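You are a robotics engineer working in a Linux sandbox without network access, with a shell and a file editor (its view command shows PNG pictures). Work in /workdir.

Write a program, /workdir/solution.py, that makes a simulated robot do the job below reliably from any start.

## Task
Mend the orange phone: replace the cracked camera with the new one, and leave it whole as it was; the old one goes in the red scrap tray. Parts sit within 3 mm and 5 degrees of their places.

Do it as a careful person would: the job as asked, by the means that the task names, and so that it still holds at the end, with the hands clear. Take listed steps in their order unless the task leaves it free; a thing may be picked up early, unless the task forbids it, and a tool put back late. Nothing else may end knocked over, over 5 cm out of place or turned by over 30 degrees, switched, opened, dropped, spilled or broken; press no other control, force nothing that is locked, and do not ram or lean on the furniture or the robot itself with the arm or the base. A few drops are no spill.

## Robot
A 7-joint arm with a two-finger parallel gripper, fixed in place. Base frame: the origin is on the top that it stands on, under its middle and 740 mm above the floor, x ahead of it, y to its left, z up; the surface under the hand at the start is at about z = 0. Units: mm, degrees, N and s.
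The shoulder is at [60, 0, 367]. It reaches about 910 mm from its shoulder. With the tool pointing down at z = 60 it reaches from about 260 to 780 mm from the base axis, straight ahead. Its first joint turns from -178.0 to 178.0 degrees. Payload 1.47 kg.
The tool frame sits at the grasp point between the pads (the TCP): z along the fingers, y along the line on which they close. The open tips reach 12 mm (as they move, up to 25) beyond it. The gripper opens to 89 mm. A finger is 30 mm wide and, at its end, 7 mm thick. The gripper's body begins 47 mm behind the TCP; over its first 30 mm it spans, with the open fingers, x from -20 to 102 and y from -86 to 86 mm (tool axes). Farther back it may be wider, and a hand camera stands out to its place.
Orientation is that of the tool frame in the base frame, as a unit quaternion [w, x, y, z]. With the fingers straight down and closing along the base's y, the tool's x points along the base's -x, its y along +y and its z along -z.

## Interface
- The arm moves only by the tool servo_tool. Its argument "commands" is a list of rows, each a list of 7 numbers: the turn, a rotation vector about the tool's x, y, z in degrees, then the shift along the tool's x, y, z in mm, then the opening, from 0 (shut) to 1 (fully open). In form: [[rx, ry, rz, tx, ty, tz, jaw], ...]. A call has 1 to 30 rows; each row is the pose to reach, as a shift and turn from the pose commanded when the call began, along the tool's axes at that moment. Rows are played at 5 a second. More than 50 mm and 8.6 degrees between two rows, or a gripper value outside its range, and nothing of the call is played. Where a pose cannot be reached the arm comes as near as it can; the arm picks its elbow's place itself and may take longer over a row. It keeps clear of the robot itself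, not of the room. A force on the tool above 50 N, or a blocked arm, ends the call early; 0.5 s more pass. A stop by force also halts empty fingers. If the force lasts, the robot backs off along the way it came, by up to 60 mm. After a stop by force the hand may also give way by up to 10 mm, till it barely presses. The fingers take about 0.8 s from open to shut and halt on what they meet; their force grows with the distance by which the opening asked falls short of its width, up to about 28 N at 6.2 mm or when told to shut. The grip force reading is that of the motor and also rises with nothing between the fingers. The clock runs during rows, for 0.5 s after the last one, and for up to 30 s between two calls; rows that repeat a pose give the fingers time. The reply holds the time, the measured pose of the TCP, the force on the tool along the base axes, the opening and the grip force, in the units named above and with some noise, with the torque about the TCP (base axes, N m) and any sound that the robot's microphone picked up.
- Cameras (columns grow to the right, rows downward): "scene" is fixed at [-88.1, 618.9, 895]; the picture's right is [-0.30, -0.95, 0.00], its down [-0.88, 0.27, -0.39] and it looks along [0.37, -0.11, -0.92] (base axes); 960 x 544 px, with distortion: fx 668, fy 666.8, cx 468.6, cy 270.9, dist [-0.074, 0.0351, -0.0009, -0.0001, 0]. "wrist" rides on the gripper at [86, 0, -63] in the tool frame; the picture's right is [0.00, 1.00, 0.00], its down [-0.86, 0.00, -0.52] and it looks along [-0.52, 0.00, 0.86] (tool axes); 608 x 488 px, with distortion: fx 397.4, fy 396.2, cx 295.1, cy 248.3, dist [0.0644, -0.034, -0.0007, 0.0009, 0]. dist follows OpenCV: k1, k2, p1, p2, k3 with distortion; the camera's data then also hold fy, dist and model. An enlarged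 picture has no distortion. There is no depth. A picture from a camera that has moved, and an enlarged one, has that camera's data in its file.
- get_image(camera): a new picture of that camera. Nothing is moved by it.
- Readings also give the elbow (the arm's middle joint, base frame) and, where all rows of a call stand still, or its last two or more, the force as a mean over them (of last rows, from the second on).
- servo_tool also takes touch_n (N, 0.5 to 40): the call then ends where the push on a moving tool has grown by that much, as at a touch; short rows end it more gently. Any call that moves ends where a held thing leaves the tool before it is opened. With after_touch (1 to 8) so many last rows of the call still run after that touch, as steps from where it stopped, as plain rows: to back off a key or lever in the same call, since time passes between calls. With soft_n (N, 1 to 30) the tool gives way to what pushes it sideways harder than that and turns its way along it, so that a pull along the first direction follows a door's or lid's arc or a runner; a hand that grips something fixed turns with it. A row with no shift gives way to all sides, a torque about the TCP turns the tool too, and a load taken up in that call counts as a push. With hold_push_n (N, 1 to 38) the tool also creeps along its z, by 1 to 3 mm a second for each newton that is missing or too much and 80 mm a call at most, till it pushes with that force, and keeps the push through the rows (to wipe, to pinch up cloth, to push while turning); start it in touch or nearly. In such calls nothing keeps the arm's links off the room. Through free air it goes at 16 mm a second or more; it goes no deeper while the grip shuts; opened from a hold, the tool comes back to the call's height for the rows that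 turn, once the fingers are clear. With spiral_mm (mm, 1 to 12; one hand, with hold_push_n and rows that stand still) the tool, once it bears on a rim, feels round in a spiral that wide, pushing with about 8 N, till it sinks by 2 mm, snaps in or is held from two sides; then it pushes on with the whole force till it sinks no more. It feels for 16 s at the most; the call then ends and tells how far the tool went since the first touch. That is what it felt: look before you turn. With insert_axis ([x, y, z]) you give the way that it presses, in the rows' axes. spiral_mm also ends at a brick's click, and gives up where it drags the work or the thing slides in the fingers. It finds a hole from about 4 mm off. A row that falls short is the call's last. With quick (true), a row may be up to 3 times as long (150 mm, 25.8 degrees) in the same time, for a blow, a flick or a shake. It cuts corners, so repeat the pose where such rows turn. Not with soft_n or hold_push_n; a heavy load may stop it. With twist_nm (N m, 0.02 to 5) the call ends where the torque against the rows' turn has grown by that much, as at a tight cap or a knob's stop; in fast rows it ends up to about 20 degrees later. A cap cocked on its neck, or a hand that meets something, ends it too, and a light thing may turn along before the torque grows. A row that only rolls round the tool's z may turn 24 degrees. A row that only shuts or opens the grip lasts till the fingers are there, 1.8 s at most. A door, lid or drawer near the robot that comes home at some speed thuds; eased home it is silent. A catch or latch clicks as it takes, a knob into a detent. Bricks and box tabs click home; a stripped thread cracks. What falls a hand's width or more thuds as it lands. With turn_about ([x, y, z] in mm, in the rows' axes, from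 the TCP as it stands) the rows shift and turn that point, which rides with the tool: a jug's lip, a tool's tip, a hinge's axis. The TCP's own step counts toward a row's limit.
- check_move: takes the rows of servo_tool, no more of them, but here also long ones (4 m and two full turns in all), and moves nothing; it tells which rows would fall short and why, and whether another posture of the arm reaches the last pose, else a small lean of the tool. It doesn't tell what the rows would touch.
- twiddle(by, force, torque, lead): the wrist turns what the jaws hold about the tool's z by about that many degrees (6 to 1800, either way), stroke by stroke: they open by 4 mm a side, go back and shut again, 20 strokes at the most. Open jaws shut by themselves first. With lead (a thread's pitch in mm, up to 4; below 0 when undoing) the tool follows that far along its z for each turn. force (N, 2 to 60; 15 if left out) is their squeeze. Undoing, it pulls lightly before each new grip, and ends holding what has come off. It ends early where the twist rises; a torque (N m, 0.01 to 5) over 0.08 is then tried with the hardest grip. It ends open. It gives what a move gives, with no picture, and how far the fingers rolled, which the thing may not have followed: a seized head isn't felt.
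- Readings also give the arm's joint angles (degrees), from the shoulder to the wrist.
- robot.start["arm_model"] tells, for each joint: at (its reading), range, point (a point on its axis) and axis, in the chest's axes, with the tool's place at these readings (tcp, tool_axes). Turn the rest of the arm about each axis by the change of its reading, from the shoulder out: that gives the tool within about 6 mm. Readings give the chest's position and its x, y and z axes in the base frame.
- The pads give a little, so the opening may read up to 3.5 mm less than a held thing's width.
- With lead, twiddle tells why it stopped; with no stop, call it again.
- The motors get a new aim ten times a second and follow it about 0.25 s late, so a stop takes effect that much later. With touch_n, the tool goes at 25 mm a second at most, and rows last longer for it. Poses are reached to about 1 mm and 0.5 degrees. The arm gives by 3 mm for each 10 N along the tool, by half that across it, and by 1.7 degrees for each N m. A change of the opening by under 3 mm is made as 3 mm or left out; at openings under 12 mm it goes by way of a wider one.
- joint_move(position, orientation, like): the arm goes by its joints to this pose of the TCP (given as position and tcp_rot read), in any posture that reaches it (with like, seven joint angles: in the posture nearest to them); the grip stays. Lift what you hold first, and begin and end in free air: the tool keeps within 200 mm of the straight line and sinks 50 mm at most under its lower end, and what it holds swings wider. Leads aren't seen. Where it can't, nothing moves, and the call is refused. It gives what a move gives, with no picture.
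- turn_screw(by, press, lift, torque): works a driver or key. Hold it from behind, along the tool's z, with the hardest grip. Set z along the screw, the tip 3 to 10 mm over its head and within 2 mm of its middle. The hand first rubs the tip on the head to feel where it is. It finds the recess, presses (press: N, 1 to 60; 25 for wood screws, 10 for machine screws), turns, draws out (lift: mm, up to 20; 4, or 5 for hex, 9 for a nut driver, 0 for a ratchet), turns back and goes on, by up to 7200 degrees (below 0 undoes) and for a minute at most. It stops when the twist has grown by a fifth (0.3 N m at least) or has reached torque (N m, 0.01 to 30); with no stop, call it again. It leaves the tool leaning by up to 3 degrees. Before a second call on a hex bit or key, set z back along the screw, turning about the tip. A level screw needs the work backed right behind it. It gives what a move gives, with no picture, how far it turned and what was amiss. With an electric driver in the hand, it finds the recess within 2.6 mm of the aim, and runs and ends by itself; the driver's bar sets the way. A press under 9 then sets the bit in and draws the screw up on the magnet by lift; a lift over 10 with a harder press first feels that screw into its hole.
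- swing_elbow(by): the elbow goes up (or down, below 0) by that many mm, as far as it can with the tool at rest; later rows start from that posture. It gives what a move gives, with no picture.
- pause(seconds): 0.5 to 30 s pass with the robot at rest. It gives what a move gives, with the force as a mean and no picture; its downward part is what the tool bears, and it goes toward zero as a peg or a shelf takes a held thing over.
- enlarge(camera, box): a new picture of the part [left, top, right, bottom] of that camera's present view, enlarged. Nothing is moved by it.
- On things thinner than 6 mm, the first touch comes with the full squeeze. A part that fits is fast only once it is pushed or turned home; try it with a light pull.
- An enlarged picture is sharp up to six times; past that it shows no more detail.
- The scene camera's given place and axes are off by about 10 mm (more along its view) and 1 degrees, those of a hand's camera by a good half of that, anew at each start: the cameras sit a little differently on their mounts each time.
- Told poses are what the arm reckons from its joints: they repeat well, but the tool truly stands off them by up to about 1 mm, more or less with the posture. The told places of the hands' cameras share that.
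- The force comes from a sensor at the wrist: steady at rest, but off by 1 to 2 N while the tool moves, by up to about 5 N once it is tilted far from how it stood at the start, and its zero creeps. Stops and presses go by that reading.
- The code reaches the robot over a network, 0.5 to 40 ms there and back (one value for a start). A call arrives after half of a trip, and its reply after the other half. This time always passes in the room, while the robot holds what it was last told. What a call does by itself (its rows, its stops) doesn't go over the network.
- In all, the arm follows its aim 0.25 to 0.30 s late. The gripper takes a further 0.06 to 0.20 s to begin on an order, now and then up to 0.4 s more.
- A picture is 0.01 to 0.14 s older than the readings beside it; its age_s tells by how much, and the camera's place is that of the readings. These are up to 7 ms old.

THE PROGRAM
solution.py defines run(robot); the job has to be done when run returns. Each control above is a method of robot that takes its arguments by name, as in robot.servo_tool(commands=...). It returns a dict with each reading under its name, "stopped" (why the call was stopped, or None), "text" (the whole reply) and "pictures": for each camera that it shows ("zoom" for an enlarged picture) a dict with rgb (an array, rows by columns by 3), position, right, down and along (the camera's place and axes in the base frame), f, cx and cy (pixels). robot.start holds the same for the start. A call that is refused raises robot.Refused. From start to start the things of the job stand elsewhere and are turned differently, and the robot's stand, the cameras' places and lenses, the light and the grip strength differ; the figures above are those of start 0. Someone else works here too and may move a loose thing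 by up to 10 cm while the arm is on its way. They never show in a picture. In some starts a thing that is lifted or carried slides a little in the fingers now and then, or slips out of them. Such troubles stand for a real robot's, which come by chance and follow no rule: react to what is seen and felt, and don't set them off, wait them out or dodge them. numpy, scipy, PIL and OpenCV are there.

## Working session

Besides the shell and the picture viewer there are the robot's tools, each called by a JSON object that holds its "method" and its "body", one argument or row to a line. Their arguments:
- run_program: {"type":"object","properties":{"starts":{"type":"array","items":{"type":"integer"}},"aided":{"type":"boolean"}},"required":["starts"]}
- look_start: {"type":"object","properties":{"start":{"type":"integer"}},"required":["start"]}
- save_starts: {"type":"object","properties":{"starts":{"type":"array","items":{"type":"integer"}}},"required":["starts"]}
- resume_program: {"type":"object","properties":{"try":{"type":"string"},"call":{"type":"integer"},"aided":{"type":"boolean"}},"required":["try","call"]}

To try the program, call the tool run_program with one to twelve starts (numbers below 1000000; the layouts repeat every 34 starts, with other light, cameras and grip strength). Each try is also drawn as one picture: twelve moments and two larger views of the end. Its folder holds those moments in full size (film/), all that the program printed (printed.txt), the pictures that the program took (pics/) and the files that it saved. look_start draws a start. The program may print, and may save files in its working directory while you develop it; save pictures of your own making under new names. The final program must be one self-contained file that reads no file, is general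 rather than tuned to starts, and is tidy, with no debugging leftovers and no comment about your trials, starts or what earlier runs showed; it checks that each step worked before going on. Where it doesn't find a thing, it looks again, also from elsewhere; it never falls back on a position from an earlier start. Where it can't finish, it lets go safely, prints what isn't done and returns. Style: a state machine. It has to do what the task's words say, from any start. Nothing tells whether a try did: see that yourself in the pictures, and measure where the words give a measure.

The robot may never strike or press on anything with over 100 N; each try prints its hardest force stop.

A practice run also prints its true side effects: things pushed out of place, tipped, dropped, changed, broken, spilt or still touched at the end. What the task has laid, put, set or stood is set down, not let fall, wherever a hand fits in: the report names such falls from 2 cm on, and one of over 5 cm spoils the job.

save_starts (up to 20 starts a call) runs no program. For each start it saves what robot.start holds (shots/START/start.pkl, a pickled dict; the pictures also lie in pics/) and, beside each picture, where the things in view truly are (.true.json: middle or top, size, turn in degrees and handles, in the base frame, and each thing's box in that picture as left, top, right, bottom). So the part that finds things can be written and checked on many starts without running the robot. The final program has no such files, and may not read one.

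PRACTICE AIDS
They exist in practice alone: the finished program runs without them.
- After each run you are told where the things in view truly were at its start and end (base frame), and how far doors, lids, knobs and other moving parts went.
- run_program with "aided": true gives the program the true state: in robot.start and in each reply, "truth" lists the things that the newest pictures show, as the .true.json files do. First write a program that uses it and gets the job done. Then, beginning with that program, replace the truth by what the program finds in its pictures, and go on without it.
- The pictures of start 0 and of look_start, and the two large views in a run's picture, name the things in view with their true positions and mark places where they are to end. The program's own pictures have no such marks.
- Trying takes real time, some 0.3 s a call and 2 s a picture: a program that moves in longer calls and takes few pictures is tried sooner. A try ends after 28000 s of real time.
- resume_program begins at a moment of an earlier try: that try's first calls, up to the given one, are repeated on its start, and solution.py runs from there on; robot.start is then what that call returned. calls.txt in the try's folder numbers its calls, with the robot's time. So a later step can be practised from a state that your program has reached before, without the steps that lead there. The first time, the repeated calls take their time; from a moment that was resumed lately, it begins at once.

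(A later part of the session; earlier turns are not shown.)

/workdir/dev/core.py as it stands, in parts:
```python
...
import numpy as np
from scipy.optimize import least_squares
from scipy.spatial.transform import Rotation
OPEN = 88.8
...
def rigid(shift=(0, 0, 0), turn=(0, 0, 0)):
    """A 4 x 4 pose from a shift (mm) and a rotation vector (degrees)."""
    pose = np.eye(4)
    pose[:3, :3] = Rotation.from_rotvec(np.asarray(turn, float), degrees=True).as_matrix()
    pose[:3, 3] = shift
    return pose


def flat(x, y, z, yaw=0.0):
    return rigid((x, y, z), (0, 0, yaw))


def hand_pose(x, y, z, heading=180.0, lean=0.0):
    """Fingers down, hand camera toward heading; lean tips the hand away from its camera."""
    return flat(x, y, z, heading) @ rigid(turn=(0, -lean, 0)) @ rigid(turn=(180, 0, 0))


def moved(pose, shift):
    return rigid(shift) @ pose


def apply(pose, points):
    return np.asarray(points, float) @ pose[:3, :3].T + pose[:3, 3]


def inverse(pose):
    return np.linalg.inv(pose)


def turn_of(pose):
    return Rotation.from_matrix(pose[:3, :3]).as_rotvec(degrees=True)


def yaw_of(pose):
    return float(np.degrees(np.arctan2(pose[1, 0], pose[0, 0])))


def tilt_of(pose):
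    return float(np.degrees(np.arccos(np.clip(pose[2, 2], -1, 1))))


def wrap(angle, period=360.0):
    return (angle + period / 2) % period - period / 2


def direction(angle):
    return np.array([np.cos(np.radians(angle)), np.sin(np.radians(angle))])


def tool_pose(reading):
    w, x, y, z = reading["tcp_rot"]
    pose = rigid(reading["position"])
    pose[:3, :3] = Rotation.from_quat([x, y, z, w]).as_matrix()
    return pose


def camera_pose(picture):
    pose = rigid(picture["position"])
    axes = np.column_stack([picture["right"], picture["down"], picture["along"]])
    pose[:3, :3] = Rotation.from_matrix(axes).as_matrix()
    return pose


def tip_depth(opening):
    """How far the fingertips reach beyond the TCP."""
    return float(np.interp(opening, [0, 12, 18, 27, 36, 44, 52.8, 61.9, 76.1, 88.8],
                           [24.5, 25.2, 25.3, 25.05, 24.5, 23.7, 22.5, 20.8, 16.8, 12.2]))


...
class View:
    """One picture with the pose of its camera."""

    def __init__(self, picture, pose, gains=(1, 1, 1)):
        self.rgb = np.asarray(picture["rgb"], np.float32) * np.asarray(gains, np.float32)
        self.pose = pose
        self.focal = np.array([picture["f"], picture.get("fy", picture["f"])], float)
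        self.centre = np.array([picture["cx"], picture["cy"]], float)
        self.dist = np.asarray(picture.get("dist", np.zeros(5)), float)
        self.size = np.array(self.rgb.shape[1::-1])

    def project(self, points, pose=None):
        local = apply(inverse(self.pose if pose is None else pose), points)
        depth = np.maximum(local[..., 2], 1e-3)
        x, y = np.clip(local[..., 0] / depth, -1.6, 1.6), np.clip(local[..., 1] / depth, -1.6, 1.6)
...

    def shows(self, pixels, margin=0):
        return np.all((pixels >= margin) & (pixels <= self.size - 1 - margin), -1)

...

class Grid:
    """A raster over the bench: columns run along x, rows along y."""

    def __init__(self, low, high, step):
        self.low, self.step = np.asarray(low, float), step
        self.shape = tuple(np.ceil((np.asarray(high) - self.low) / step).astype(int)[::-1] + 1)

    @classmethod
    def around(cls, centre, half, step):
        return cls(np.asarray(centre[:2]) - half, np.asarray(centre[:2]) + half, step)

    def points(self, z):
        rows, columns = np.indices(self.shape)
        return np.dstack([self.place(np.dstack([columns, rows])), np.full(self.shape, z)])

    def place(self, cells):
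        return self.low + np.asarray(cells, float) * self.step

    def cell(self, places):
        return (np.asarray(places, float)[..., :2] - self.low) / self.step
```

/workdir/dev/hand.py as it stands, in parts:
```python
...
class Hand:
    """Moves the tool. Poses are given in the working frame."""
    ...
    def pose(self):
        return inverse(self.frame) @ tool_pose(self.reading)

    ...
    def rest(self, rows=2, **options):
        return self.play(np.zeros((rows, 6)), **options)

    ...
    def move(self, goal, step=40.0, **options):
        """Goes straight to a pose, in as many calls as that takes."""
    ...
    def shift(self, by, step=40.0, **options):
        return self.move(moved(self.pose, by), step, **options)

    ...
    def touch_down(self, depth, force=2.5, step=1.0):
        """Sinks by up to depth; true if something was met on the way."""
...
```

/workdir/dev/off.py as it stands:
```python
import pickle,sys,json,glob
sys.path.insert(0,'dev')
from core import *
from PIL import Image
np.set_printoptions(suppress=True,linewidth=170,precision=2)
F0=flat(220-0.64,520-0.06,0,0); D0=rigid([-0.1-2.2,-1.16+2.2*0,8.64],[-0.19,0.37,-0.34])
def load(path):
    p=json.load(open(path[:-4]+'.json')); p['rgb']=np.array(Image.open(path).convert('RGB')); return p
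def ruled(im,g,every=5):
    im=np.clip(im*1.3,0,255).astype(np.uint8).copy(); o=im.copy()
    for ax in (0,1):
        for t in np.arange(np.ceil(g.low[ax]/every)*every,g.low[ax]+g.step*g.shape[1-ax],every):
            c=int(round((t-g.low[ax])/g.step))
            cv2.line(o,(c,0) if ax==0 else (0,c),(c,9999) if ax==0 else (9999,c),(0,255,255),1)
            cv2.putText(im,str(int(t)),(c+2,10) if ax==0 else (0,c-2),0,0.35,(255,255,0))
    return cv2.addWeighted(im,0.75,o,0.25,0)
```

{"method": "resume_program", "body": {
  "try": "027_start1",
  "call": 134,
  "aided": true
}}

```text
start 1: the program ran to its end; ended at 234 s after 55 calls; force stops 0; side effects: none; picture: runs/028_start1/film.png
truly, at the start (base frame, mm): opened chassis middle [520.0, -220.0, 23.0], turned -180.0 degrees; rear shell middle [520.0, -220.0, 30.0], turned -180.0 degrees; new camera middle [495.0, -96.0, 2.0], turned 107.0 degrees; bumper case middle [520.0, -220.0, 31.0], turned -180.0 degrees; red scrap tray top [626.0, -317.0, 4.0], turned -126.0 degrees
truly, at the end (base frame, mm): opened chassis middle [520.0, -220.0, 23.0], turned -180.0 degrees; customer board middle [520.0, -257.0, 26.0], turned -180.0 degrees; lower board middle [520.0, -172.0, 26.0], turned -180.0 degrees; fitted battery middle [520.0, -209.0, 28.0], turned -180.0 degrees; lens bracket middle [395.0, -327.0, 5.0], turned 180.0 degrees; top shield middle [316.0, -326.0, 7.0], turned -180.0 degrees; speaker box middle [520.0, -172.0, 29.0], turned -180.0 degrees; rear shell middle [395.0, -231.0, 7.0], turned 180.0 degrees; new camera middle [535.0, -268.0, 29.0], turned 90.0 degrees; second camera middle [519.0, -268.0, 29.0], turned -180.0 degrees; third camera middle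 [506.0, -268.0, 29.0], turned -180.0 degrees; chip can middle [532.0, -246.0, 29.0], turned -180.0 degrees; sim reader middle [508.0, -246.0, 29.0], turned -180.0 degrees; bumper case middle [315.0, -231.0, 8.0], turned -180.0 degrees; cracked camera middle [620.0, -319.0, 6.0], turned 180.0 degrees; red scrap tray top [626.0, -317.0, 4.0], turned -126.0 degrees
table [-126.2  -19.2   25.2] 107.0 F [ 0.2 -0.2  0.5] w 18.8  stopped in row 10: the force on the tool
 [-126.4  -19.1   26.3] 107.0 F [0.4 0.4 0.1] w 12.9  
touch [48.1 21.1 54.1] 89.8 F [-0.  -0.7  0.8] w 12.9  stopped in row 6: the force on the tool 
spiral [47.6 20.7 53.1] 89.7 F [-0.7 -1.4  5.5] w 12.9 snap stopped in row 3: it sank and bears agai
stopped in row 3: it sank and bears again, or is held from two sides; the commanded pose is now the measured one
10 [47.5 20.5 53. ] 89.8 F [-1.5 -3.1  8.2] w 12.9  
16 [47.5 20.4 52.9] 89.8 F [-1.1 -2.6 14.1] w 13.2  
22 [47.5 20.5 52.7] 89.8 F [-1.2 -2.5 20.2] w 13.2  
28 [47.4 20.5 52.7] 89.8 F [-1.5 -3.  26.6] w 13.2  
34 [47.4 20.4 52.6] 89.8 F [-1.5 -2.6 32.3] w 13.2  
[{'name': 'new camera', 'centre': [535.0, -268.0, 29.0], 'size': [13.0, 13.0, 5.0], 'yaw': 90.0, 'tilt': 0, 'foot_top_z': [27.0, 31.0]}]
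lean 55 expect 26.7 [-269.6   99.9   26.6] 90.2 F [0.7 0.2 0.3] w 13.2 popsnap stopped in row 24: the force on the tool
    [12.5, 62.7, -4.3, 124.9, 7.3, -62.0, 5.7] 125.0
lean 65 expect 24.2 [-270.2  100.    24.3] 90.0 F [ 0.4 -0.   0.4] w 13.2  stopped in row 24: the force on the tool
    [13.0, 71.5, -4.2, 119.4, 9.2, -74.9, 6.2] 115.1
lean 70 expect 22.7 [-269.6   99.4   27.6] 90.5 F [ 0.6 -0.2 -0.2] w 13.2  stopped in row 24: the arm was blocked (
    [13.3, 75.3, -4.1, 116.4, 10.6, -80.8, 6.1] 109.9
lean 75 expect 21.0 [-270.2  100.9   49.7] 89.2 F [ 0.6 -0.1  0.1] w 13.2  stopped in row 12: the arm was blocked (
    [13.3, 75.3, -4.1, 116.2, 11.0, -85.4, 6.4] 105.0
lean 80 expect 19.1 [-269.9   99.6   67.1] 90.3 F [ 0.5  0.3 -0.1] w 13.2  stopped in row 10: the arm was blocked (
    [13.4, 75.3, -4.3, 116.2, 11.5, -89.2, 6.3] 101.2
lean 85 expect 17.1 [-269.6  101.    80.1] 89.3 F [ 0.4 -0.   0. ] w 13.2  stopped in row 9: the arm was blocked (h
    [13.3, 75.3, -4.4, 115.7, 11.7, -91.7, 6.4] 98.2
```

```bash
cd /workdir
cat > dev/e1.py <<'E'

np.set_printoptions(suppress=True,linewidth=170,precision=1)
def st(h,t=''): print(t,h.pose[:3,3],round(yaw_of(h.pose),1),'F',h.force,'w',h.width,h.sounds,(h.reading['stopped'] or '')[:40]); h.sounds=''
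def run(robot):
    h=Hand(robot); h.frame=flat(520,-220,0,-90)@flat(0.73,-0.22,0); h.opening=13; h.rest()
    h.move(hand_pose(-150,0,120,90)); h.move(hand_pose(-190,0,120,0))
    for lean in (65,70,75,80,85):
        z=25.2*np.cos(np.radians(lean))+15*np.sin(np.radians(lean))
        h.move(hand_pose(-190,0,z+45,0,lean)); h.touch_down(50,2,2); st(h,f'lean {lean} expect {z:.1f}'); print('   ',h.reading['joint angles'],round(180-tilt_of(h.pose),1),h.reading['elbow'])
        if lean in(75,): robot.get_image(camera='scene')
        h.shift([0,0,30],10)
E
cat dev/core.py dev/hand.py dev/e1.py > solution.py
```

```text
(no output)
```

{"method": "resume_program", "body": {
  "try": "027_start1",
  "call": 134,
  "aided": true
}}

```text
start 1: the program ran to its end; ended at 185 s after 19 calls; force stops 0; side effects: none; picture: runs/029_start1/film.png
truly, at the start (base frame, mm): opened chassis middle [520.0, -220.0, 23.0], turned -180.0 degrees; rear shell middle [520.0, -220.0, 30.0], turned -180.0 degrees; new camera middle [495.0, -96.0, 2.0], turned 107.0 degrees; bumper case middle [520.0, -220.0, 31.0], turned -180.0 degrees; red scrap tray top [626.0, -317.0, 4.0], turned -126.0 degrees
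truly, at the end (base frame, mm): opened chassis middle [520.0, -220.0, 23.0], turned 180.0 degrees; customer board middle [520.0, -257.0, 26.0], turned 180.0 degrees; lower board middle [520.0, -172.0, 26.0], turned 180.0 degrees; fitted battery middle [520.0, -209.0, 28.0], turned 180.0 degrees; lens bracket middle [395.0, -327.0, 5.0], turned 180.0 degrees; top shield middle [316.0, -326.0, 7.0], turned -180.0 degrees; speaker box middle [520.0, -172.0, 29.0], turned 180.0 degrees; rear shell middle [395.0, -231.0, 7.0], turned 180.0 degrees; new camera middle [495.0, -96.0, 2.0], turned 107.0 degrees; second camera middle [519.0, -268.0, 29.0], turned 180.0 degrees; third camera middle [505.0, -268.0, 29.0], turned 180.0 degrees; chip can middle [531.0, -246.0, 29.0], turned 180.0 degrees; sim reader middle [508.0, -246.0, 29.0], turned 180.0 degrees; buzzer motor middle [537.0, -172.0, 29.0], turned 180.0 degrees; usb socket middle [520.0, -172.0, 29.0], turned 180.0 degrees; audio jack middle [503.0, -172.0, 29.0], turned 180.0 degrees
lean 65 expect 24.2 [-190.9   -0.5   24.2] 0.3 F [0.5 0.1 1.3] w 12.9  stopped in row 25: the force on the tool
    [66.1, 74.9, -47.2, 108.3, -8.6, 48.4, 128.8] 65.4 [214.1, 252.0, 409.0]
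lean 70 expect 22.7 [-190.5   -0.3   23. ] -0.0 F [0.2 0.1 0.9] w 13.2  stopped in row 24: the force on the tool
    [66.9, 78.5, -47.4, 105.2, -9.1, 52.2, 130.3] 69.6 [210.8, 255.1, 390.9]
lean 75 expect 21.0 [-189.2    0.3   31.9] 0.6 F [ 0.1 -0.   1.3] w 13.2  stopped in row 19: the force on the tool
    [67.9, 81.4, -48.2, 102.5, -10.3, 57.0, 131.1] 74.9 [206.9, 258.8, 375.8]
lean 80 expect 19.1 [-189.2   -0.3   39.7] 0.6 F [ 0.3 -0.1  0.2] w 13.2  stopped in row 14: the force on the tool
    [68.8, 84.2, -48.7, 100.2, -11.3, 61.3, 132.0] 79.8 [203.0, 261.1, 361.9]
lean 85 expect 17.1 [-190.3   -0.3   47.1] 0.3 F [ 0.5 -0.6  1.1] w 13.2  stopped in row 9: the force on the tool 
    [69.8, 87.0, -49.2, 97.9, -12.5, 65.2, 132.9] 84.7 [198.9, 263.1, 347.9]
```

```bash
cd /workdir
cat > dev/vis.py <<'E'


# ---------------------------------------------------------------- edge models

def outline(x, y, length, width, radius, spacing, top=0.0, bottom=None, rounding=0.0, hole=False):
    """Points round a rounded rectangle: place, normal into the air, top, bottom, rounding."""
    half = np.array([length, width]) / 2 - radius
    rows = []
    for side in range(4):
        normal, along = direction(90 * side), direction(90 * side + 90)
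        out, span = abs(half @ normal), abs(half @ along)
        count = int(round(2 * span / spacing))
        rows += [(normal * (out + radius) + along * span * ((2 * k + 1) / count - 1), normal) for k in range(count)]
        count = int(round(np.pi / 2 * radius / spacing))
        for k in range(count):
            bend = direction(90 * (side + (k + 0.5) / count))
            rows.append((normal * out + along * span + bend * radius, bend))
    return np.array([[x + place[0], y + place[1], *(-normal if hole else normal),
                      top, top if bottom is None else bottom, rounding] for place, normal in rows])


def circle(x, y, radius, spacing, **options):
    return outline(x, y, 2 * radius, 2 * radius, radius, spacing, **options)


class Shape:
    """The edges of a thing, about the middle of its top face."""

    def __init__(self, *curves):
        table = np.vstack(curves)
        self.places, self.normals = table[:, :2], table[:, 2:4]
        self.top, self.bottom, self.rounding = table[:, 4:].T
        self.radius = np.linalg.norm(self.places, axis=1).max()

    def edges(self, eye):
        """Where the edges show from an eye: a wall that faces it ends at its foot."""
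        ahead = np.sum((eye[:2] - self.places) * self.normals, axis=1)
        slant = np.arctan2(np.maximum(-ahead, 0), eye[2] - self.top)
        inset = self.rounding * (1 - np.cos(slant))
        z = np.where(ahead > 0, self.bottom, self.top - self.rounding * (1 - np.sin(slant)))
        return np.column_stack([self.places - self.normals * inset[:, None], z])


class Match:
    """Edges found in a view near those of a shape, each as a plane through the camera."""

    def __init__(self, view, shape, pose, reach):
        self.view = view
        eye = apply(inverse(pose), view.pose[:3, 3])
        points = shape.edges(eye)
        normals = np.column_stack([shape.normals, np.zeros(len(points))])
        tangents = np.cross([0, 0, 1], normals)
        self.pixel = np.linalg.norm(eye) / view.focal[0]
        reach = max(reach, 2 * self.pixel)
        step = max(self.pixel / 2, reach / 14)
        count = int(np.ceil(reach / step)) + 3
        offsets = np.arange(-count, count + 1) * step
        profile = points[:, None] + normals[:, None] * offsets[:, None]
        colours = np.mean([view.sample(view.project(apply(pose, profile + tangents[:, None] * k * 2 * step)))
                           for k in (-1, 0, 1)], axis=0)
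        slope = gaussian_filter1d(colours, 1.5, axis=1, order=1)
        strength = 3.8 * np.linalg.norm(slope, axis=2)
        before, middle, after = strength[:, :-2], strength[:, 1:-1], strength[:, 2:]
        peaks = (middle >= before) & (middle > after) & (np.abs(offsets[1:-1]) <= reach)
        merit = peaks * middle / (middle + 25) * np.exp(-(offsets[1:-1] / reach) ** 2)
        best = (np.arange(len(points)), merit.argmax(axis=1))
        bend = np.minimum(before[best] - 2 * middle[best] + after[best], -1e-6)
        found = offsets[1:-1][best[1]] + step * np.clip(0.5 * (before[best] - after[best]) / bend, -1, 1)
        seen = view.sees(apply(pose, points))
        keep = seen & peaks[best] & (middle[best] > 13)
        planes = np.cross(points + normals * found[:, None] - eye, tangents)
        planes /= np.linalg.norm(planes, axis=1, keepdims=True)
        self.points = points[keep]
        self.planes = planes[keep] @ (inverse(view.pose) @ pose)[:3, :3].T
        self.weights = np.minimum(middle[best][keep] / 40, 1)
        self.seen, self.total = seen.sum(), len(points)

    def misfit(self, pose, camera=None):
        local = apply(inverse(self.view.pose if camera is None else camera) @ pose, self.points)
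        return np.sum(local * self.planes, axis=1)

    def agreeing(self, pose):
        return np.sum(np.abs(self.misfit(pose)) < 0.25 + 0.7 * self.pixel)


def soften(residuals, scale):
    """Residuals whose squares sum to a loss that forgives outliers."""
    return np.sign(residuals) * np.sqrt(np.log1p((residuals / scale) ** 2))


LEVEL = (9, 9, 0.01, 0.01, 0.01, 9)


def fit(views, shape, start, slack=LEVEL, reach=3.0):
    """Fits a shape to views; slack is the doubt in shift and turn. Gives the pose and the share of edges found."""
    change = np.zeros(6)
    slack = np.asarray(slack, float)
    for share in (1, 0.7, 0.45, 0.3, 0.2):
        span = max(reach * share, 0.7)
        matches = [Match(view, shape, start @ rigid(change[:3], change[3:]), span) for view in views]

        def residuals(trial):
            pose = start @ rigid(trial[:3], trial[3:])
            return np.concatenate([trial / slack] + [
                match.weights * soften(match.misfit(pose), span / 4) for match in matches])

        change = least_squares(residuals, change, x_scale=np.minimum(slack, 1), max_nfev=12).x
    pose = start @ rigid(change[:3], change[3:])
    seen = sum(max(match.seen, 0.6 * match.total) for match in matches)
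    return pose, sum(match.agreeing(pose) for match in matches) / seen


def search(view, shape, grid, z, yaws, count=3):
    """The level poses at which a shape agrees best with the edges of a view."""
    image, valid = view.plan(grid, z)
    image = cv2.GaussianBlur(image, (0, 0), 0.8)
    gx, gy = cv2.Sobel(image, cv2.CV_32F, 1, 0) / 8, cv2.Sobel(image, cv2.CV_32F, 0, 1) / 8
    field = np.dstack([(gx * gx - gy * gy).sum(-1), 2 * (gx * gy).sum(-1)])
    field *= (valid / ((gx * gx + gy * gy).sum(-1) + 30))[..., None]
    half = int(shape.radius / grid.step) + 2
    field = cv2.copyMakeBorder(cv2.GaussianBlur(field, (0, 0), 0.8), *[half] * 4, cv2.BORDER_CONSTANT)
    upper = shape.top > -3
    angles = np.arctan2(shape.normals[upper, 1], shape.normals[upper, 0])
    found = []
    for yaw in yaws:
        cells = np.round(shape.places[upper] @ flat(0, 0, 0, yaw)[:2, :2].T / grid.step).astype(int) + half
        doubled = 2 * (angles + np.radians(yaw))
        template = np.zeros((2 * half + 1, 2 * half + 1, 2), np.float32)
        np.add.at(template, (cells[:, 1], cells[:, 0]), np.column_stack([np.cos(doubled), np.sin(doubled)]))
        _, score, _, cell = cv2.minMaxLoc(cv2.matchTemplate(field, template, cv2.TM_CCORR))
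        found.append((score, flat(*grid.place(cell), z, yaw)))
    poses = []
    for _, pose in sorted(found, key=lambda entry: -entry[0]):
        if all(np.linalg.norm(pose[:2, 3] - other[:2, 3]) > 6 or abs(wrap(yaw_of(pose) - yaw_of(other))) > 12
               for other in poses):
            poses.append(pose)
    return poses[:count]


SCREWS = Shape(*[circle(72 * i, 42 * j, 4.1, 0.8) for i in (-1, 1) for j in (-1, 1)])
SCREW_HEIGHT = 12.0
CASE = Shape(outline(0, 0, 124.6, 61.6, 9, 3, bottom=-11.5, rounding=2.5),
             outline(47.6, 0, 17, 45.4, 4, 2, bottom=-1.4, hole=True))
SHELL = Shape(outline(0, 0, 121, 58, 7, 3, bottom=-10.3, rounding=1.5),
              outline(48, 0, 14.8, 43.6, 2.8, 2), circle(21.6, 0, 4.9, 1.5))
SHIELD = Shape(outline(0, 0, 37.7, 53.8, 1.5, 3, bottom=-0.8), circle(-8.6, -0.5, 4.95, 1),
               outline(-13.1, -13, 5.4, 4.4, 0, 1.2), outline(-4.05, -12.95, 6.9, 6.5, 0, 1.2),
               outline(-5.2, 12.75, 6.2, 6.5, 0, 1.2))
BRACKET = Shape(outline(0, 0, 14, 47.8, 1.2, 1.5, bottom=-0.4),
                *[circle(0, y, radius, 1, bottom=-0.4, hole=True)
                  for y, radius in ((-14.3, 3.75), (-0.5, 4.6), (14.5, 5.4))])
CAMERA = Shape(outline(0, 0, 12.8, 12.8, 0.8, 0.8, rounding=0.25), circle(0, 0, 5.25, 0.7), circle(0, 0, 4.25, 1.5))
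CAMERA_BACK = Shape(outline(0, 0, 12.8, 12.8, 0.8, 0.8, rounding=0.25))
TRAY = Shape(outline(0, 0, 85, 100, 10, 3, bottom=-15, rounding=1))
E
python3 - <<'E'
s=open('dev/core.py').read()
s=s.replace("from scipy.optimize","from scipy.ndimage import gaussian_filter1d\nfrom scipy.optimize")
s=s.replace('''    """One picture with the pose of its camera."""

    def __init__(self, picture, pose, gains=(1, 1, 1)):
        self.rgb = np.asarray(picture["rgb"], np.float32) * np.asarray(gains, np.float32)
        self.pose = pose
''','''    """One picture with the pose of its camera and, for the hand's camera, of the fingers in front of it."""

    def __init__(self, picture, pose, tool=None, opening=OPEN, gains=(1, 1, 1)):
        self.rgb = np.asarray(picture["rgb"], np.float32) * np.asarray(gains, np.float32)
        self.pose, self.tool, self.opening = pose, tool, opening
''')
s=s[:s.index("    def shows(")]+'''    def sees(self, points):
        """Which points lie in the picture and not behind a finger."""
        pixels = self.project(points)
        seen = np.all((pixels >= 2) & (pixels <= self.size - 3), -1)
        if self.tool is not None:
            eye = apply(inverse(self.tool), self.pose[:3, 3])
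            sight = apply(inverse(self.tool), points) - eye
            for x in (17, 0, -15):
                share = (x - eye[0]) / np.minimum(sight[..., 0], -1e-6)
                rise = tip_depth(self.opening) + 1 - eye[2] - share * sight[..., 2]
                beside = np.abs(eye[1] + share * sight[..., 1]) - self.opening / 2
                seen &= ~((share < 1) & (rise > 0) & (beside > -1.2) & (beside < 11 + 0.8 * rise))
        return seen

    def sample(self, pixels):
        pixels = pixels.astype(np.float32)
        return cv2.remap(self.rgb, pixels[..., 0], pixels[..., 1], cv2.INTER_LINEAR, borderMode=cv2.BORDER_REPLICATE)

    def plan(self, grid, z):
        """The picture as seen from straight above on the level z, and where it holds."""
        points = grid.points(z)
        return self.sample(self.project(points)), self.sees(points)


'''+s[s.index("class Grid"):]
open('dev/core.py','w').write(s)
s=open('dev/off.py').read().replace("from core import *","exec(open('dev/core.py').read()+open('dev/vis.py').read())")
s+='''
def draw(view,shape,pose,size=(500,400)):
    im=np.clip(view.rgb,0,255).astype(np.uint8); im=cv2.resize(im,None,fx=2,fy=2)
    pts=apply(pose,shape.edges(apply(inverse(pose),view.pose[:3,3]))); px=view.project(pts)
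    for p,s in zip(px,view.sees(pts)): cv2.circle(im,tuple(np.round(p*2+0.5).astype(int).tolist()),3,(0,255,0) if s else (255,0,255),-1)
    return cv2.resize(im,size,interpolation=cv2.INTER_AREA)
def sheet(ims,cols,path='/tmp/m1.png'):
    ims=ims+[ims[0]*0]*(-len(ims)%cols); Image.fromarray(np.vstack([np.hstack(ims[k:k+cols]) for k in range(0,len(ims),cols)])).save(path)
def six(T): return np.r_[T[:3,3],turn_of(T)]
'''
open('dev/off.py','w').write(s)
E
cat > dev/t2.py <<'E'
from off import *
import time
F,D,data,home=pickle.load(open('runs/027_start1/data.pkl','rb'))
def V(n,i=2): p=data[n][i]; r=data[n][0]; return View(p,inverse(F)@camera_pose(p)@D,inverse(F)@tool_pose(r),r['width'])
ims=[]
for name,sh,u,v,top,bot,spot in [('case',CASE,0,0,36.5,25,(11,-205)),('shell',SHELL,0,0,34.8,24,(11,-125)),('shield',SHIELD,36.7,0,33.6,24.5,(106,-204)),('bracket',BRACKET,48,0,32.6,27,(106,-125)),('camera',CAMERA,48,15,31.2,26.6,None)]:
    for st,P in [('seated',flat(u,v,top)),('gripped',flat(u,v,top)),('held',flat(u,v,top+(20 if spot else 15))),('laid',spot and flat(*spot,2+top-bot))]:
        if P is None: continue
        for i in (1,2):
            vw=V(name+' '+st,i); t=time.time()
            T,q=fit([vw],sh,P,(3,3,3,2,3,3)); T2,q2=fit([vw],sh,P)
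            print(f'{name:8}{st:8}',i,six(T),round(q,2),'level',six(T2)[[0,1,5]],round(q2,2),'hand',(inverse(vw.tool)@T)[:3,3] if st in('gripped','held') else '',round(time.time()-t,2))
        if st!='seated': ims.append(draw(vw,sh,T,(400,320)))
sheet(ims,5)
E
python3 dev/t2.py
```

```text
case    seated   1 [-0.16 -0.16 36.07  0.02 -0.02  0.04] 0.94 level [-0.47 -0.14  0.04] 0.98 hand  0.05
case    seated   2 [ 0.16 -0.14 35.74 -0.11  0.23  0.05] 0.96 level [-0.59 -0.19  0.14] 0.97 hand  0.05
case    gripped  1 [-0.34  0.08 36.19  0.06  0.13  0.05] 0.92 level [-1.14  0.08  0.05] 0.95 hand [ 0.26 -0.12 11.51] 0.05
case    gripped  2 [-0.33  0.12 36.14  0.01  0.19  0.05] 0.92 level [-1.39  0.1   0.04] 0.96 hand [ 0.25 -0.09 11.56] 0.05
case    held     1 [-0.49 -0.41 55.78  0.02  0.04  0.03] 0.91 level [-1.69 -0.43  0.01] 0.9 hand [ 0.61 -0.01 11.52] 0.06
case    held     2 [-0.48 -0.4  55.63  0.02  0.11  0.04] 0.92 level [-1.91 -0.56  0.14] 0.68 hand [ 0.6   0.   11.68] 0.06
case    laid     1 [  10.92 -204.41   13.01   -0.38   -0.3     0.1 ] 0.89 level [  10.8  -204.49    0.12] 0.91 hand  0.06
case    laid     2 [  10.96 -204.4    12.93   -0.94   -0.61    0.02] 0.82 level [  10.67 -204.56    0.1 ] 0.97 hand  0.06
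shell   seated   1 [-0.21 -0.21 34.2  -0.04 -0.08  0.02] 0.97 level [-0.52 -0.21  0.03] 1.0 hand  0.04
shell   seated   2 [-0.04 -0.22 33.99 -0.08 -0.02 -0.  ] 0.98 level [-0.59 -0.22  0.04] 1.0 hand  0.04
shell   gripped  1 [-0.45 -0.19 33.92 -0.06 -0.19 -0.01] 0.94 level [-1.58 -0.36  0.23] 0.87 hand [ 0.6  -0.49 15.08] 0.05
shell   gripped  2 [-0.48 -0.15 33.88 -0.03 -0.13 -0.  ] 0.92 level [-1.74 -0.3   0.26] 0.86 hand [ 0.63 -0.45 15.12] 0.05
shell   held     1 [ 0.09 -0.34 53.86 -0.06 -0.2   0.  ] 0.94 level [-1.11 -0.54  0.19] 0.84 hand [ 0.38 -0.42 14.94] 0.05
shell   held     2 [ 0.12 -0.32 53.82 -0.06 -0.13  0.01] 0.95 level [-1.16 -0.5   0.23] 0.84 hand [ 0.35 -0.4  14.98] 0.05
shell   laid     1 [  10.46 -125.25   11.83    0.03   -0.07   -0.08] 0.97 level [   9.81 -125.22   -0.12] 0.92 hand  0.04
shell   laid     2 [  10.5  -125.17   11.75    0.01   -0.12   -0.09] 0.99 level [   9.8  -125.08   -0.19] 0.99 hand  0.05
shield  seated   1 [36.63 -0.18 33.04 -0.03  0.02 -0.07] 0.95 level [36.4  -0.18 -0.07] 0.96 hand  0.04
shield  seated   2 [36.36 -0.1  33.48 -0.41 -0.01 -0.07] 1.0 level [36.31 -0.1   0.07] 1.0 hand  0.04
shield  gripped  1 [36.49  0.06 32.51  0.31 -0.09  0.29] 0.94 level [35.5   0.08  0.13] 0.85 hand [ 0.45 -0.18 18.19] 0.04
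shield  gripped  2 [36.64  0.12 32.44  0.2  -0.21  0.23] 0.93 level [35.57  0.15  0.18] 0.85 hand [ 0.31 -0.13 18.26] 0.05
shield  held     1 [35.99 -0.03 52.83  0.37 -0.12  0.3 ] 0.92 level [35.27 -0.04  0.01] 0.87 hand [ 0.25  0.12 17.57] 0.04
shield  held     2 [36.24  0.04 52.64  0.32 -0.3   0.31] 0.95 level [35.33  0.05  0.04] 0.88 hand [ 0.01  0.2  17.76] 0.04
shield  laid     1 [ 105.42 -204.37   10.65    0.18   -0.54    0.57] 1.0 level [ 105.23 -204.34    0.53] 1.0 hand  0.04
shield  laid     2 [ 105.53 -204.29   10.58    0.01   -0.5     0.49] 1.0 level [ 105.32 -204.26    0.48] 1.0 hand  0.04
bracket seated   1 [47.99 -0.06 32.22  0.33  0.36  0.2 ] 1.0 level [47.82 -0.05  0.06] 1.0 hand  0.04
bracket seated   2 [48.14  0.09 32.43  0.85 -2.11  0.34] 1.0 level [48.08  0.12 -0.05] 0.99 hand  0.04
bracket gripped  1 [47.98 -0.25 31.86 -1.46 -0.26 -1.37] 0.94 level [47.29 -0.24 -0.07] 0.93 hand [-0.63 -0.49 19.54] 0.04
bracket gripped  2 [47.91 -0.17 31.95 -1.31 -0.64 -1.2 ] 0.96 level [47.3  -0.17 -0.02] 0.96 hand [-0.57 -0.4  19.45] 0.04
bracket held     1 [47.8  -0.21 52.63 -0.05  1.21  0.06] 0.77 level [47.84 -0.21 -0.01] 0.77 hand [-0.55 -0.35 19.37] 0.04
bracket held     2 [48.03 -0.14 52.54 -0.13  0.85 -0.16] 0.88 level [47.99 -0.14 -0.1 ] 0.88 hand [-0.79 -0.28 19.46] 0.04
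bracket laid     1 [ 106.26 -124.91    7.66    0.6     1.47    0.02] 1.0 level [ 106.29 -124.89   -0.3 ] 1.0 hand  0.04
bracket laid     2 [ 106.32 -124.8     7.52    1.05    1.75    0.1 ] 1.0 level [ 106.31 -124.76   -0.35] 1.0 hand  0.04
camera  seated   1 [48.19 13.95 29.25 -1.27  0.09  0.09] 0.96 level [48.16 15.51 -0.27] 0.96 hand  0.04
camera  seated   2 [48.29 14.52 30.14 -0.35 -0.14 -0.09] 0.99 level [48.3  15.38 -0.28] 0.99 hand  0.05
camera  gripped  1 [48.26 15.03 30.73  0.1  -0.16  0.34] 0.97 level [48.25 15.5  -0.11] 0.97 hand [-5.89  0.58 22.87] 0.04
camera  gripped  2 [48.35 15.88 31.72  0.72 -0.45  0.61] 0.98 level [48.37 15.37 -0.11] 0.98 hand [-5.04  0.67 21.88] 0.05
camera  held     1 [48.93 14.54 45.41  0.04 -0.52  1.02] 0.98 level [47.86 15.27  0.39] 0.88 hand [-6.08  0.65 22.79] 0.05
camera  held     2 [48.05 13.96 45.02  0.32 -0.29  0.24] 0.75 level [48.01 15.16 -0.01] 0.75 hand [-6.66 -0.23 23.18] 0.05
```

```bash
cd /workdir
python3 - <<'E'
s=open('dev/vis.py').read()
s=s.replace('''            return np.concatenate([trial / slack] + [
                match.weights * soften(match.misfit(pose), span / 4) for match in matches])
''','''            return np.concatenate([trial / slack] + [
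                0.6 * match.weights * soften(match.misfit(pose), span / 4) for match in matches])
''')
s+='''

# ---------------------------------------------------------------- finding things

def blobs(mask, grid, least):
    """The patches of a mask that cover at least so many square mm, largest first, as places."""
    count, labels, stats, _ = cv2.connectedComponentsWithStats(mask.astype(np.uint8))
    order = sorted(range(1, count), key=lambda k: -stats[k, cv2.CC_STAT_AREA])
    return [grid.place(np.argwhere(labels == k)[:, ::-1]) for k in order
            if stats[k, cv2.CC_STAT_AREA] * grid.step ** 2 >= least]


def disc(diameter, grid):
    size = 2 * int(diameter / grid.step / 2) + 1
    return cv2.getStructuringElement(cv2.MORPH_ELLIPSE, (size, size))


def morph(mask, operation, diameter, grid):
    return cv2.morphologyEx(mask.astype(np.uint8), operation, disc(diameter, grid)) > 0


def channels(image):
    return np.moveaxis(image + 4, -1, 0)


def is_orange(image):
    red, green, blue = channels(image)
    return (red > 1.55 * green) & (green > 1.6 * blue)


def is_blue(image):
    red, green, blue = channels(image)
    return (blue > 1.55 * red) & (blue > 1.3 * green)


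def is_red(image):
    red, green, blue = channels(image)
    return (red > 1.5 * green) & (green < 1.6 * blue)


def is_green(image):
    red, green, blue = channels(image)
    return (green > 1.5 * red) & (green > 1.3 * blue)


def is_gold(image):
    red, green, blue = channels(image)
    return (green > 0.6 * red) & (green < 1.04 * red) & (green > 1.4 * blue) & (green - blue > 14)


def share_of(test, view, pose, places):
    """The share of these places on a thing whose colour passes a test."""
    points = apply(pose, places)
    seen = view.sees(points)
    return float(test(view.sample(view.project(points)[None])[0][seen]).mean()) if seen.any() else 0.0


def patch(length, width, x=0.0, y=0.0, z=0.0):
    return np.array([[x + a * length, y + b * width, z]
                     for a in np.linspace(-0.5, 0.5, 7) for b in np.linspace(-0.5, 0.5, 7)])


def spot_phone(view, grid):
    """The pose of the phone in its jig, from a view of the whole bench; None if it does not show."""
    image, valid = view.plan(grid, CASE_HEIGHT)
    orange = morph(is_orange(cv2.GaussianBlur(image, (0, 0), 1)) & valid, cv2.MORPH_OPEN, 10, grid)
    jig = np.vstack([patch(120, 6, y=side * 42, z=SCREW_HEIGHT - CASE_HEIGHT) for side in (-1, 1)])
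    best, best_share = None, 0.5
    for places in blobs(orange, grid, 3000):
        centre, sides, angle = cv2.minAreaRect(places.astype(np.float32))
        if not (48 < min(sides) < 80 and 90 < max(sides) < 150):
            continue
        angle += 90 * (sides[0] < sides[1])
        yaws = angle + np.add.outer([0, 180], [-4, -2, 0, 2, 4]).ravel()
        for guess in search(view, CASE, Grid.around(centre, 90, 1.0), CASE_HEIGHT, yaws):
            pose, share = fit([view], CASE, guess, (9, 9, 9, 0.01, 0.01, 9), 4)
            window = share_of(is_orange, view, pose, patch(8, 30, x=47.6))
            if share > best_share and window < 0.5 and share_of(is_blue, view, pose, jig) > 0.3:
                best, best_share = pose, share
    return best


def calibrate(views):
    """From views of the jig's screws: how the hand's camera sits off its told pose, and where the jig is."""
    matches = []
    for view in views:
        guess = search(view, CASE, Grid.around((0, 0), 95, 1.0), CASE_HEIGHT, (-2, 0, 2), 1)[0]
        case, _ = fit([view], CASE, guess, (9, 9, 9, 0.5, 0.5, 3), 6)
        screws, _ = fit([view], SCREWS, case @ rigid((0, 0, SCREW_HEIGHT - CASE_HEIGHT)), (2, 2, 2, 0.7, 0.7, 1), 2.5)
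        matches.append(Match(view, SCREWS, screws, 0.8))

    def unpack(values):
        return rigid(values[:3], values[3:6]), flat(values[6], values[7], SCREW_HEIGHT, values[8])

    def misfits(values):
        error, jig = unpack(values)
        return np.concatenate([match.misfit(jig, match.view.pose @ error) for match in matches])

    doubt = np.array([10, 10, 10, 1, 1, 1, 20, 20, 5])
    values = np.zeros(9)
    for scale in (10, 1.5, 0.5):
        values = least_squares(lambda trial: np.r_[soften(misfits(trial), scale), trial / doubt], values).x
    error, jig = unpack(values)
    agreeing = np.sum(np.abs(misfits(values)) < 0.6) / (len(views) * len(SCREWS.places))
    return error, moved(jig, (0, 0, -SCREW_HEIGHT)), agreeing
'''
s=s.replace("SCREW_HEIGHT = 12.0\n","SCREW_HEIGHT, CASE_HEIGHT = 12.0, 36.0\n")
open('dev/vis.py','w').write(s)
E
cat > dev/t1.py <<'E'
from off import *
import time
for s in (0,1,3,13):
    F,out=pickle.load(open(f'runs/026_start{s}/cal.pkl','rb'))
    vs=[View(im['pictures']['wrist'],inverse(F)@camera_pose(im['pictures']['wrist']),inverse(F)@tool_pose(r)) for r,im in out]
    for sel in (range(2,10),(2,4,5,7,8),(2,6,7,8,9)):
        t=time.time(); D,J,q=calibrate([vs[k] for k in sel]); print(s,six(D),six(J)[[0,1,5]],round(q,2),round(time.time()-t,1))
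    e=[]
    for v in vs[2:]:
        v.pose=v.pose@D; e.append(six(fit([v],SCREWS,moved(J,[0,0,12]),(3,3,3,.3,.3,2),1.5)[0]))
    print(np.array(e).T[[0,1,2,5]])
for s in range(20):
    st=pickle.load(open(f'shots/{s}/start.pkl','rb')); p=st['pictures']['scene']; t=time.time()
    d=json.load(open(f'shots/{s}/pics/000_scene.true.json')); d=d if isinstance(d,list) else d['things']; ph=[t for t in d if t['name']=='bumper case']
    T=spot_phone(View(p,camera_pose(p)),Grid((-500,-900),(900,900),3))
    print(s,None if T is None else six(inverse(flat(*ph[0]['centre'][:2],36,ph[0]['yaw']+90))@T)[[0,1,2,5]],round(time.time()-t,1),end='; ')
E
python3 dev/t1.py
```

```text
0 [ 0.05 -3.83 10.88 -0.37  0.33 -0.25] [-0.64 -0.11 -0.09] 0.77 0.8
0 [-1.02 -3.91 10.91 -0.39  0.67 -0.55] [-0.59  0.    0.32] 0.78 0.5
0 [ 0.12 -2.91 10.74 -0.16  0.24 -0.07] [-0.78 -0.31 -0.27] 0.77 0.5
[[-0.73 -0.18 -0.75 -0.08 -0.63 -0.79 -0.69 -1.09]
 [-0.22 -0.52 -0.43  0.22 -0.43 -0.35  0.01 -0.3 ]
 [11.99 11.93 12.14 12.47 12.64 11.8  12.09 12.35]
 [-0.33 -0.29 -0.28 -0.33 -0.25 -0.26 -0.24 -0.31]]
1 [-1.88  3.29 -9.15 -0.14  0.27  0.78] [ 0.7  -0.24 -0.03] 0.5 0.9
1 [-2.87  3.71 -8.96 -0.05  0.56  0.51] [ 0.57 -0.21  0.3 ] 0.47 0.6
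1 [-1.48  3.17 -9.25 -0.17  0.18  0.75] [ 0.77 -0.21 -0.03] 0.47 0.6
[[ 0.7   0.74  0.76  0.72  1.03  0.81  0.66  0.71]
 [-0.09 -0.03 -0.33 -0.08 -0.27 -0.3  -0.2  -0.27]
 [11.79 11.82 11.78 11.74 11.85 11.99 11.71 11.75]
 [-0.08 -0.08 -0.08 -0.1  -0.05 -0.1  -0.1  -0.03]]
3 [-0.53  5.46  8.87  0.37 -0.61  0.05] [1.02 1.21 0.24] 0.83 0.8
3 [-0.13  5.33  8.82  0.33 -0.77  0.29] [ 1.    1.21 -0.05] 0.87 0.5
3 [-0.76  5.4   8.83  0.36 -0.52 -0.08] [1.06 1.26 0.39] 0.84 0.6
[[ 1.1   0.89  1.21  0.56  1.    0.95  1.11  1.09]
 [ 1.27  1.38  1.19  1.29  1.37  1.19  1.2   1.26]
 [11.83 12.07 11.83 12.14 12.09 11.88 12.03 12.03]
 [ 0.39  0.38  0.4   0.37  0.39  0.41  0.38  0.37]]
13 [ 0.81  0.03  2.88 -0.11 -0.21 -0.16] [-0.93  0.18  0.14] 0.89 0.8
13 [ 0.73  0.16  2.81 -0.09 -0.18 -0.21] [-0.9   0.14  0.21] 0.91 0.5
13 [ 1.07  0.08  2.68 -0.09 -0.27 -0.07] [-0.85  0.21  0.04] 0.9 0.5
[[-0.71 -1.35 -1.26 -1.09 -0.95 -1.16 -0.48 -0.94]
 [ 0.36  0.5   0.22  0.1   0.18 -0.03  0.18  0.2 ]
 [11.99 12.83 12.21 12.39 11.94 11.79 11.94 12.29]
 [ 0.04  0.01  0.    0.02  0.06  0.05  0.02 -0.06]]
0 [11.28 -0.97 -5.79 -0.49] 0.4; 1 [ -3.92   5.84 -17.86   0.29] 0.5; 2 [-3.04  0.97  7.34 -0.17] 0.2; 3 [ -0.18  16.4  -15.9    0.74] 0.4; 4 [35.16  6.33 11.79 -0.22] 0.2; 5 [17.5   1.63 11.11 -1.32] 0.4; 6 [-6.15 -0.89 17.1   0.83] 0.2; 7 [17.02  1.89 -7.48  0.22] 0.2; 8 [  0.94 -16.55  -7.79  -1.19] 0.2; 9 [-21.32   1.18  -0.31   0.99] 0.2; 10 [ 4.97 -0.36 10.56  0.4 ] 0.2; 11 [ 3.5  -6.39 -7.18  0.3 ] 0.2; 12 [-15.27   9.06   9.97   0.54] 0.3; 13 [-1.27 15.03 15.29  0.15] 0.2; 14 [-11.19  10.55 -16.7   -0.13] 0.2; 15 [  8.65 -10.41   3.09   0.1 ] 0.2; 16 [ 18.4  -15.16  -0.98  -0.36] 0.2; 17 [-11.85  20.51  13.9    0.39] 0.2; 18 [13.29  1.3   4.9  -0.57] 0.2; 19 [11.21  0.55 20.04 -0.83] 0.2; 
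```

```bash
cd /workdir
python3 - <<'E'
s=open('dev/vis.py').read()
a=s.index("def calibrate(views)")
s=s[:a]+'''def calibrate(views):
    """From views of the jig's screws: how the hand's camera sits off its told pose, and where the jig is."""
    def unpack(values):
        return rigid(values[:3], values[3:6]), flat(values[6], values[7], SCREW_HEIGHT, values[8])

    def misfits(values):
        error, jig = unpack(values)
        return np.concatenate([match.misfit(jig, match.view.pose @ error) for match in matches])

    guesses = []
    for view in views:
        case = search(view, CASE, Grid.around((0, 0), 95, 1.0), CASE_HEIGHT, (-2, 0, 2), 1)[0]
        for reach in (7, 3):
            case, _ = fit([view], CASE, case, (9, 9, 9, 0.5, 0.5, 3), reach)
        guesses.append(case @ rigid((0, 0, SCREW_HEIGHT - CASE_HEIGHT)))
    doubt = np.array([10, 10, 10, 1, 1, 1, 20, 20, 5])
    values = np.zeros(9)
    for scales in ((10, 1.5), (1.5, 0.5)):
        matches = [Match(view, SCREWS, fit([view], SCREWS, guess, (2, 2, 2, 0.5, 0.5, 1), 2.5)[0], 0.8)
                   for view, guess in zip(views, guesses)]
        for scale in scales:
            values = least_squares(lambda trial: np.r_[soften(misfits(trial), scale), trial / doubt], values).x
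        error, jig = unpack(values)
        guesses = [view.pose @ inverse(view.pose @ error) @ jig for view in views]
    agreeing = np.sum(np.abs(misfits(values)) < 0.6) / (len(views) * len(SCREWS.places))
    return error, moved(jig, (0, 0, -SCREW_HEIGHT)), agreeing
'''
s=s.replace("circle(72 * i, 42 * j, 4.1, 0.8)","circle(72 * i, 42 * j, 4.05, 0.8)")
s=s.replace("""                best, best_share = pose, share
""","""                best, best_share = moved(pose, view.slide_to(pose[:3, 3], CASE_HEIGHT) - pose[:3, 3]), share
""")
open('dev/vis.py','w').write(s)
s=open('dev/core.py').read()
s=s.replace('''    def sample(self, pixels):''','''    def slide_to(self, point, z):
        """Where the line of sight through a point meets the level z."""
        eye = self.pose[:3, 3]
        return eye + (point - eye) * (z - eye[2]) / (point[2] - eye[2])

    def sample(self, pixels):''')
open('dev/core.py','w').write(s)
E
cat > dev/e1.py <<'E'

import pickle
np.set_printoptions(suppress=True,linewidth=170,precision=2)
def run(robot):
    h=Hand(robot); p=robot.start['pictures']['scene']
    T=spot_phone(View(p,camera_pose(p)),Grid((-500,-900),(900,900),3)); h.shift([0,0,370-h.height])
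    h.frame=flat(*T[:2,3],0,yaw_of(T))
    G=h.frame@hand_pose(-60,-20,370); az=np.degrees(np.arctan2(G[1,3],G[0,3]-60))
    x,y,z,w=Rotation.from_matrix(G[:3,:3]).as_quat()
    h.reading=robot.joint_move(position=G[:3,3].tolist(),orientation=[w,x,y,z],like=[az,10,0,100,0,70,wrap(az-yaw_of(G))])
    def V(p,D=np.eye(4)): return View(p,inverse(h.frame)@camera_pose(p)@D,h.pose)
    T=spot_phone(V(robot.get_image(camera='wrist')['pictures']['wrist']),Grid.around((0,0),200,2)); h.frame=h.frame@flat(*T[:2,3],0,yaw_of(T))
    vs=[]
    for a in [(0,60,160,180),(0,-60,160,180),(5,0,125,180),(0,0,130,135),(0,0,130,90),(0,0,140,50)]:
        h.move(hand_pose(*a)); h.rest(1); vs.append(V(robot.get_image(camera='wrist')['pictures']['wrist']))
    D,J,q=calibrate(vs); h.frame=h.frame@J; print(D[:3,3],turn_of(D),h.frame[:2,3],round(yaw_of(h.frame),2),round(q,2))
    h.move(hand_pose(-20,0,200,150)); h.move(hand_pose(-20,0,340,180,25)); r=robot.get_image(camera='wrist')
    zs=[robot.enlarge(camera='wrist',box=[a,b,a+330,b+265])['pictures']['zoom'] for a in (0,277) for b in (0,222)]
    pickle.dump((h.frame,D,h.pose,r['pictures']['wrist'],zs,r['truth']),open('sv.pkl','wb'))
E
cat dev/core.py dev/vis.py dev/hand.py dev/e1.py > solution.py
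```

```text
(no output)
```

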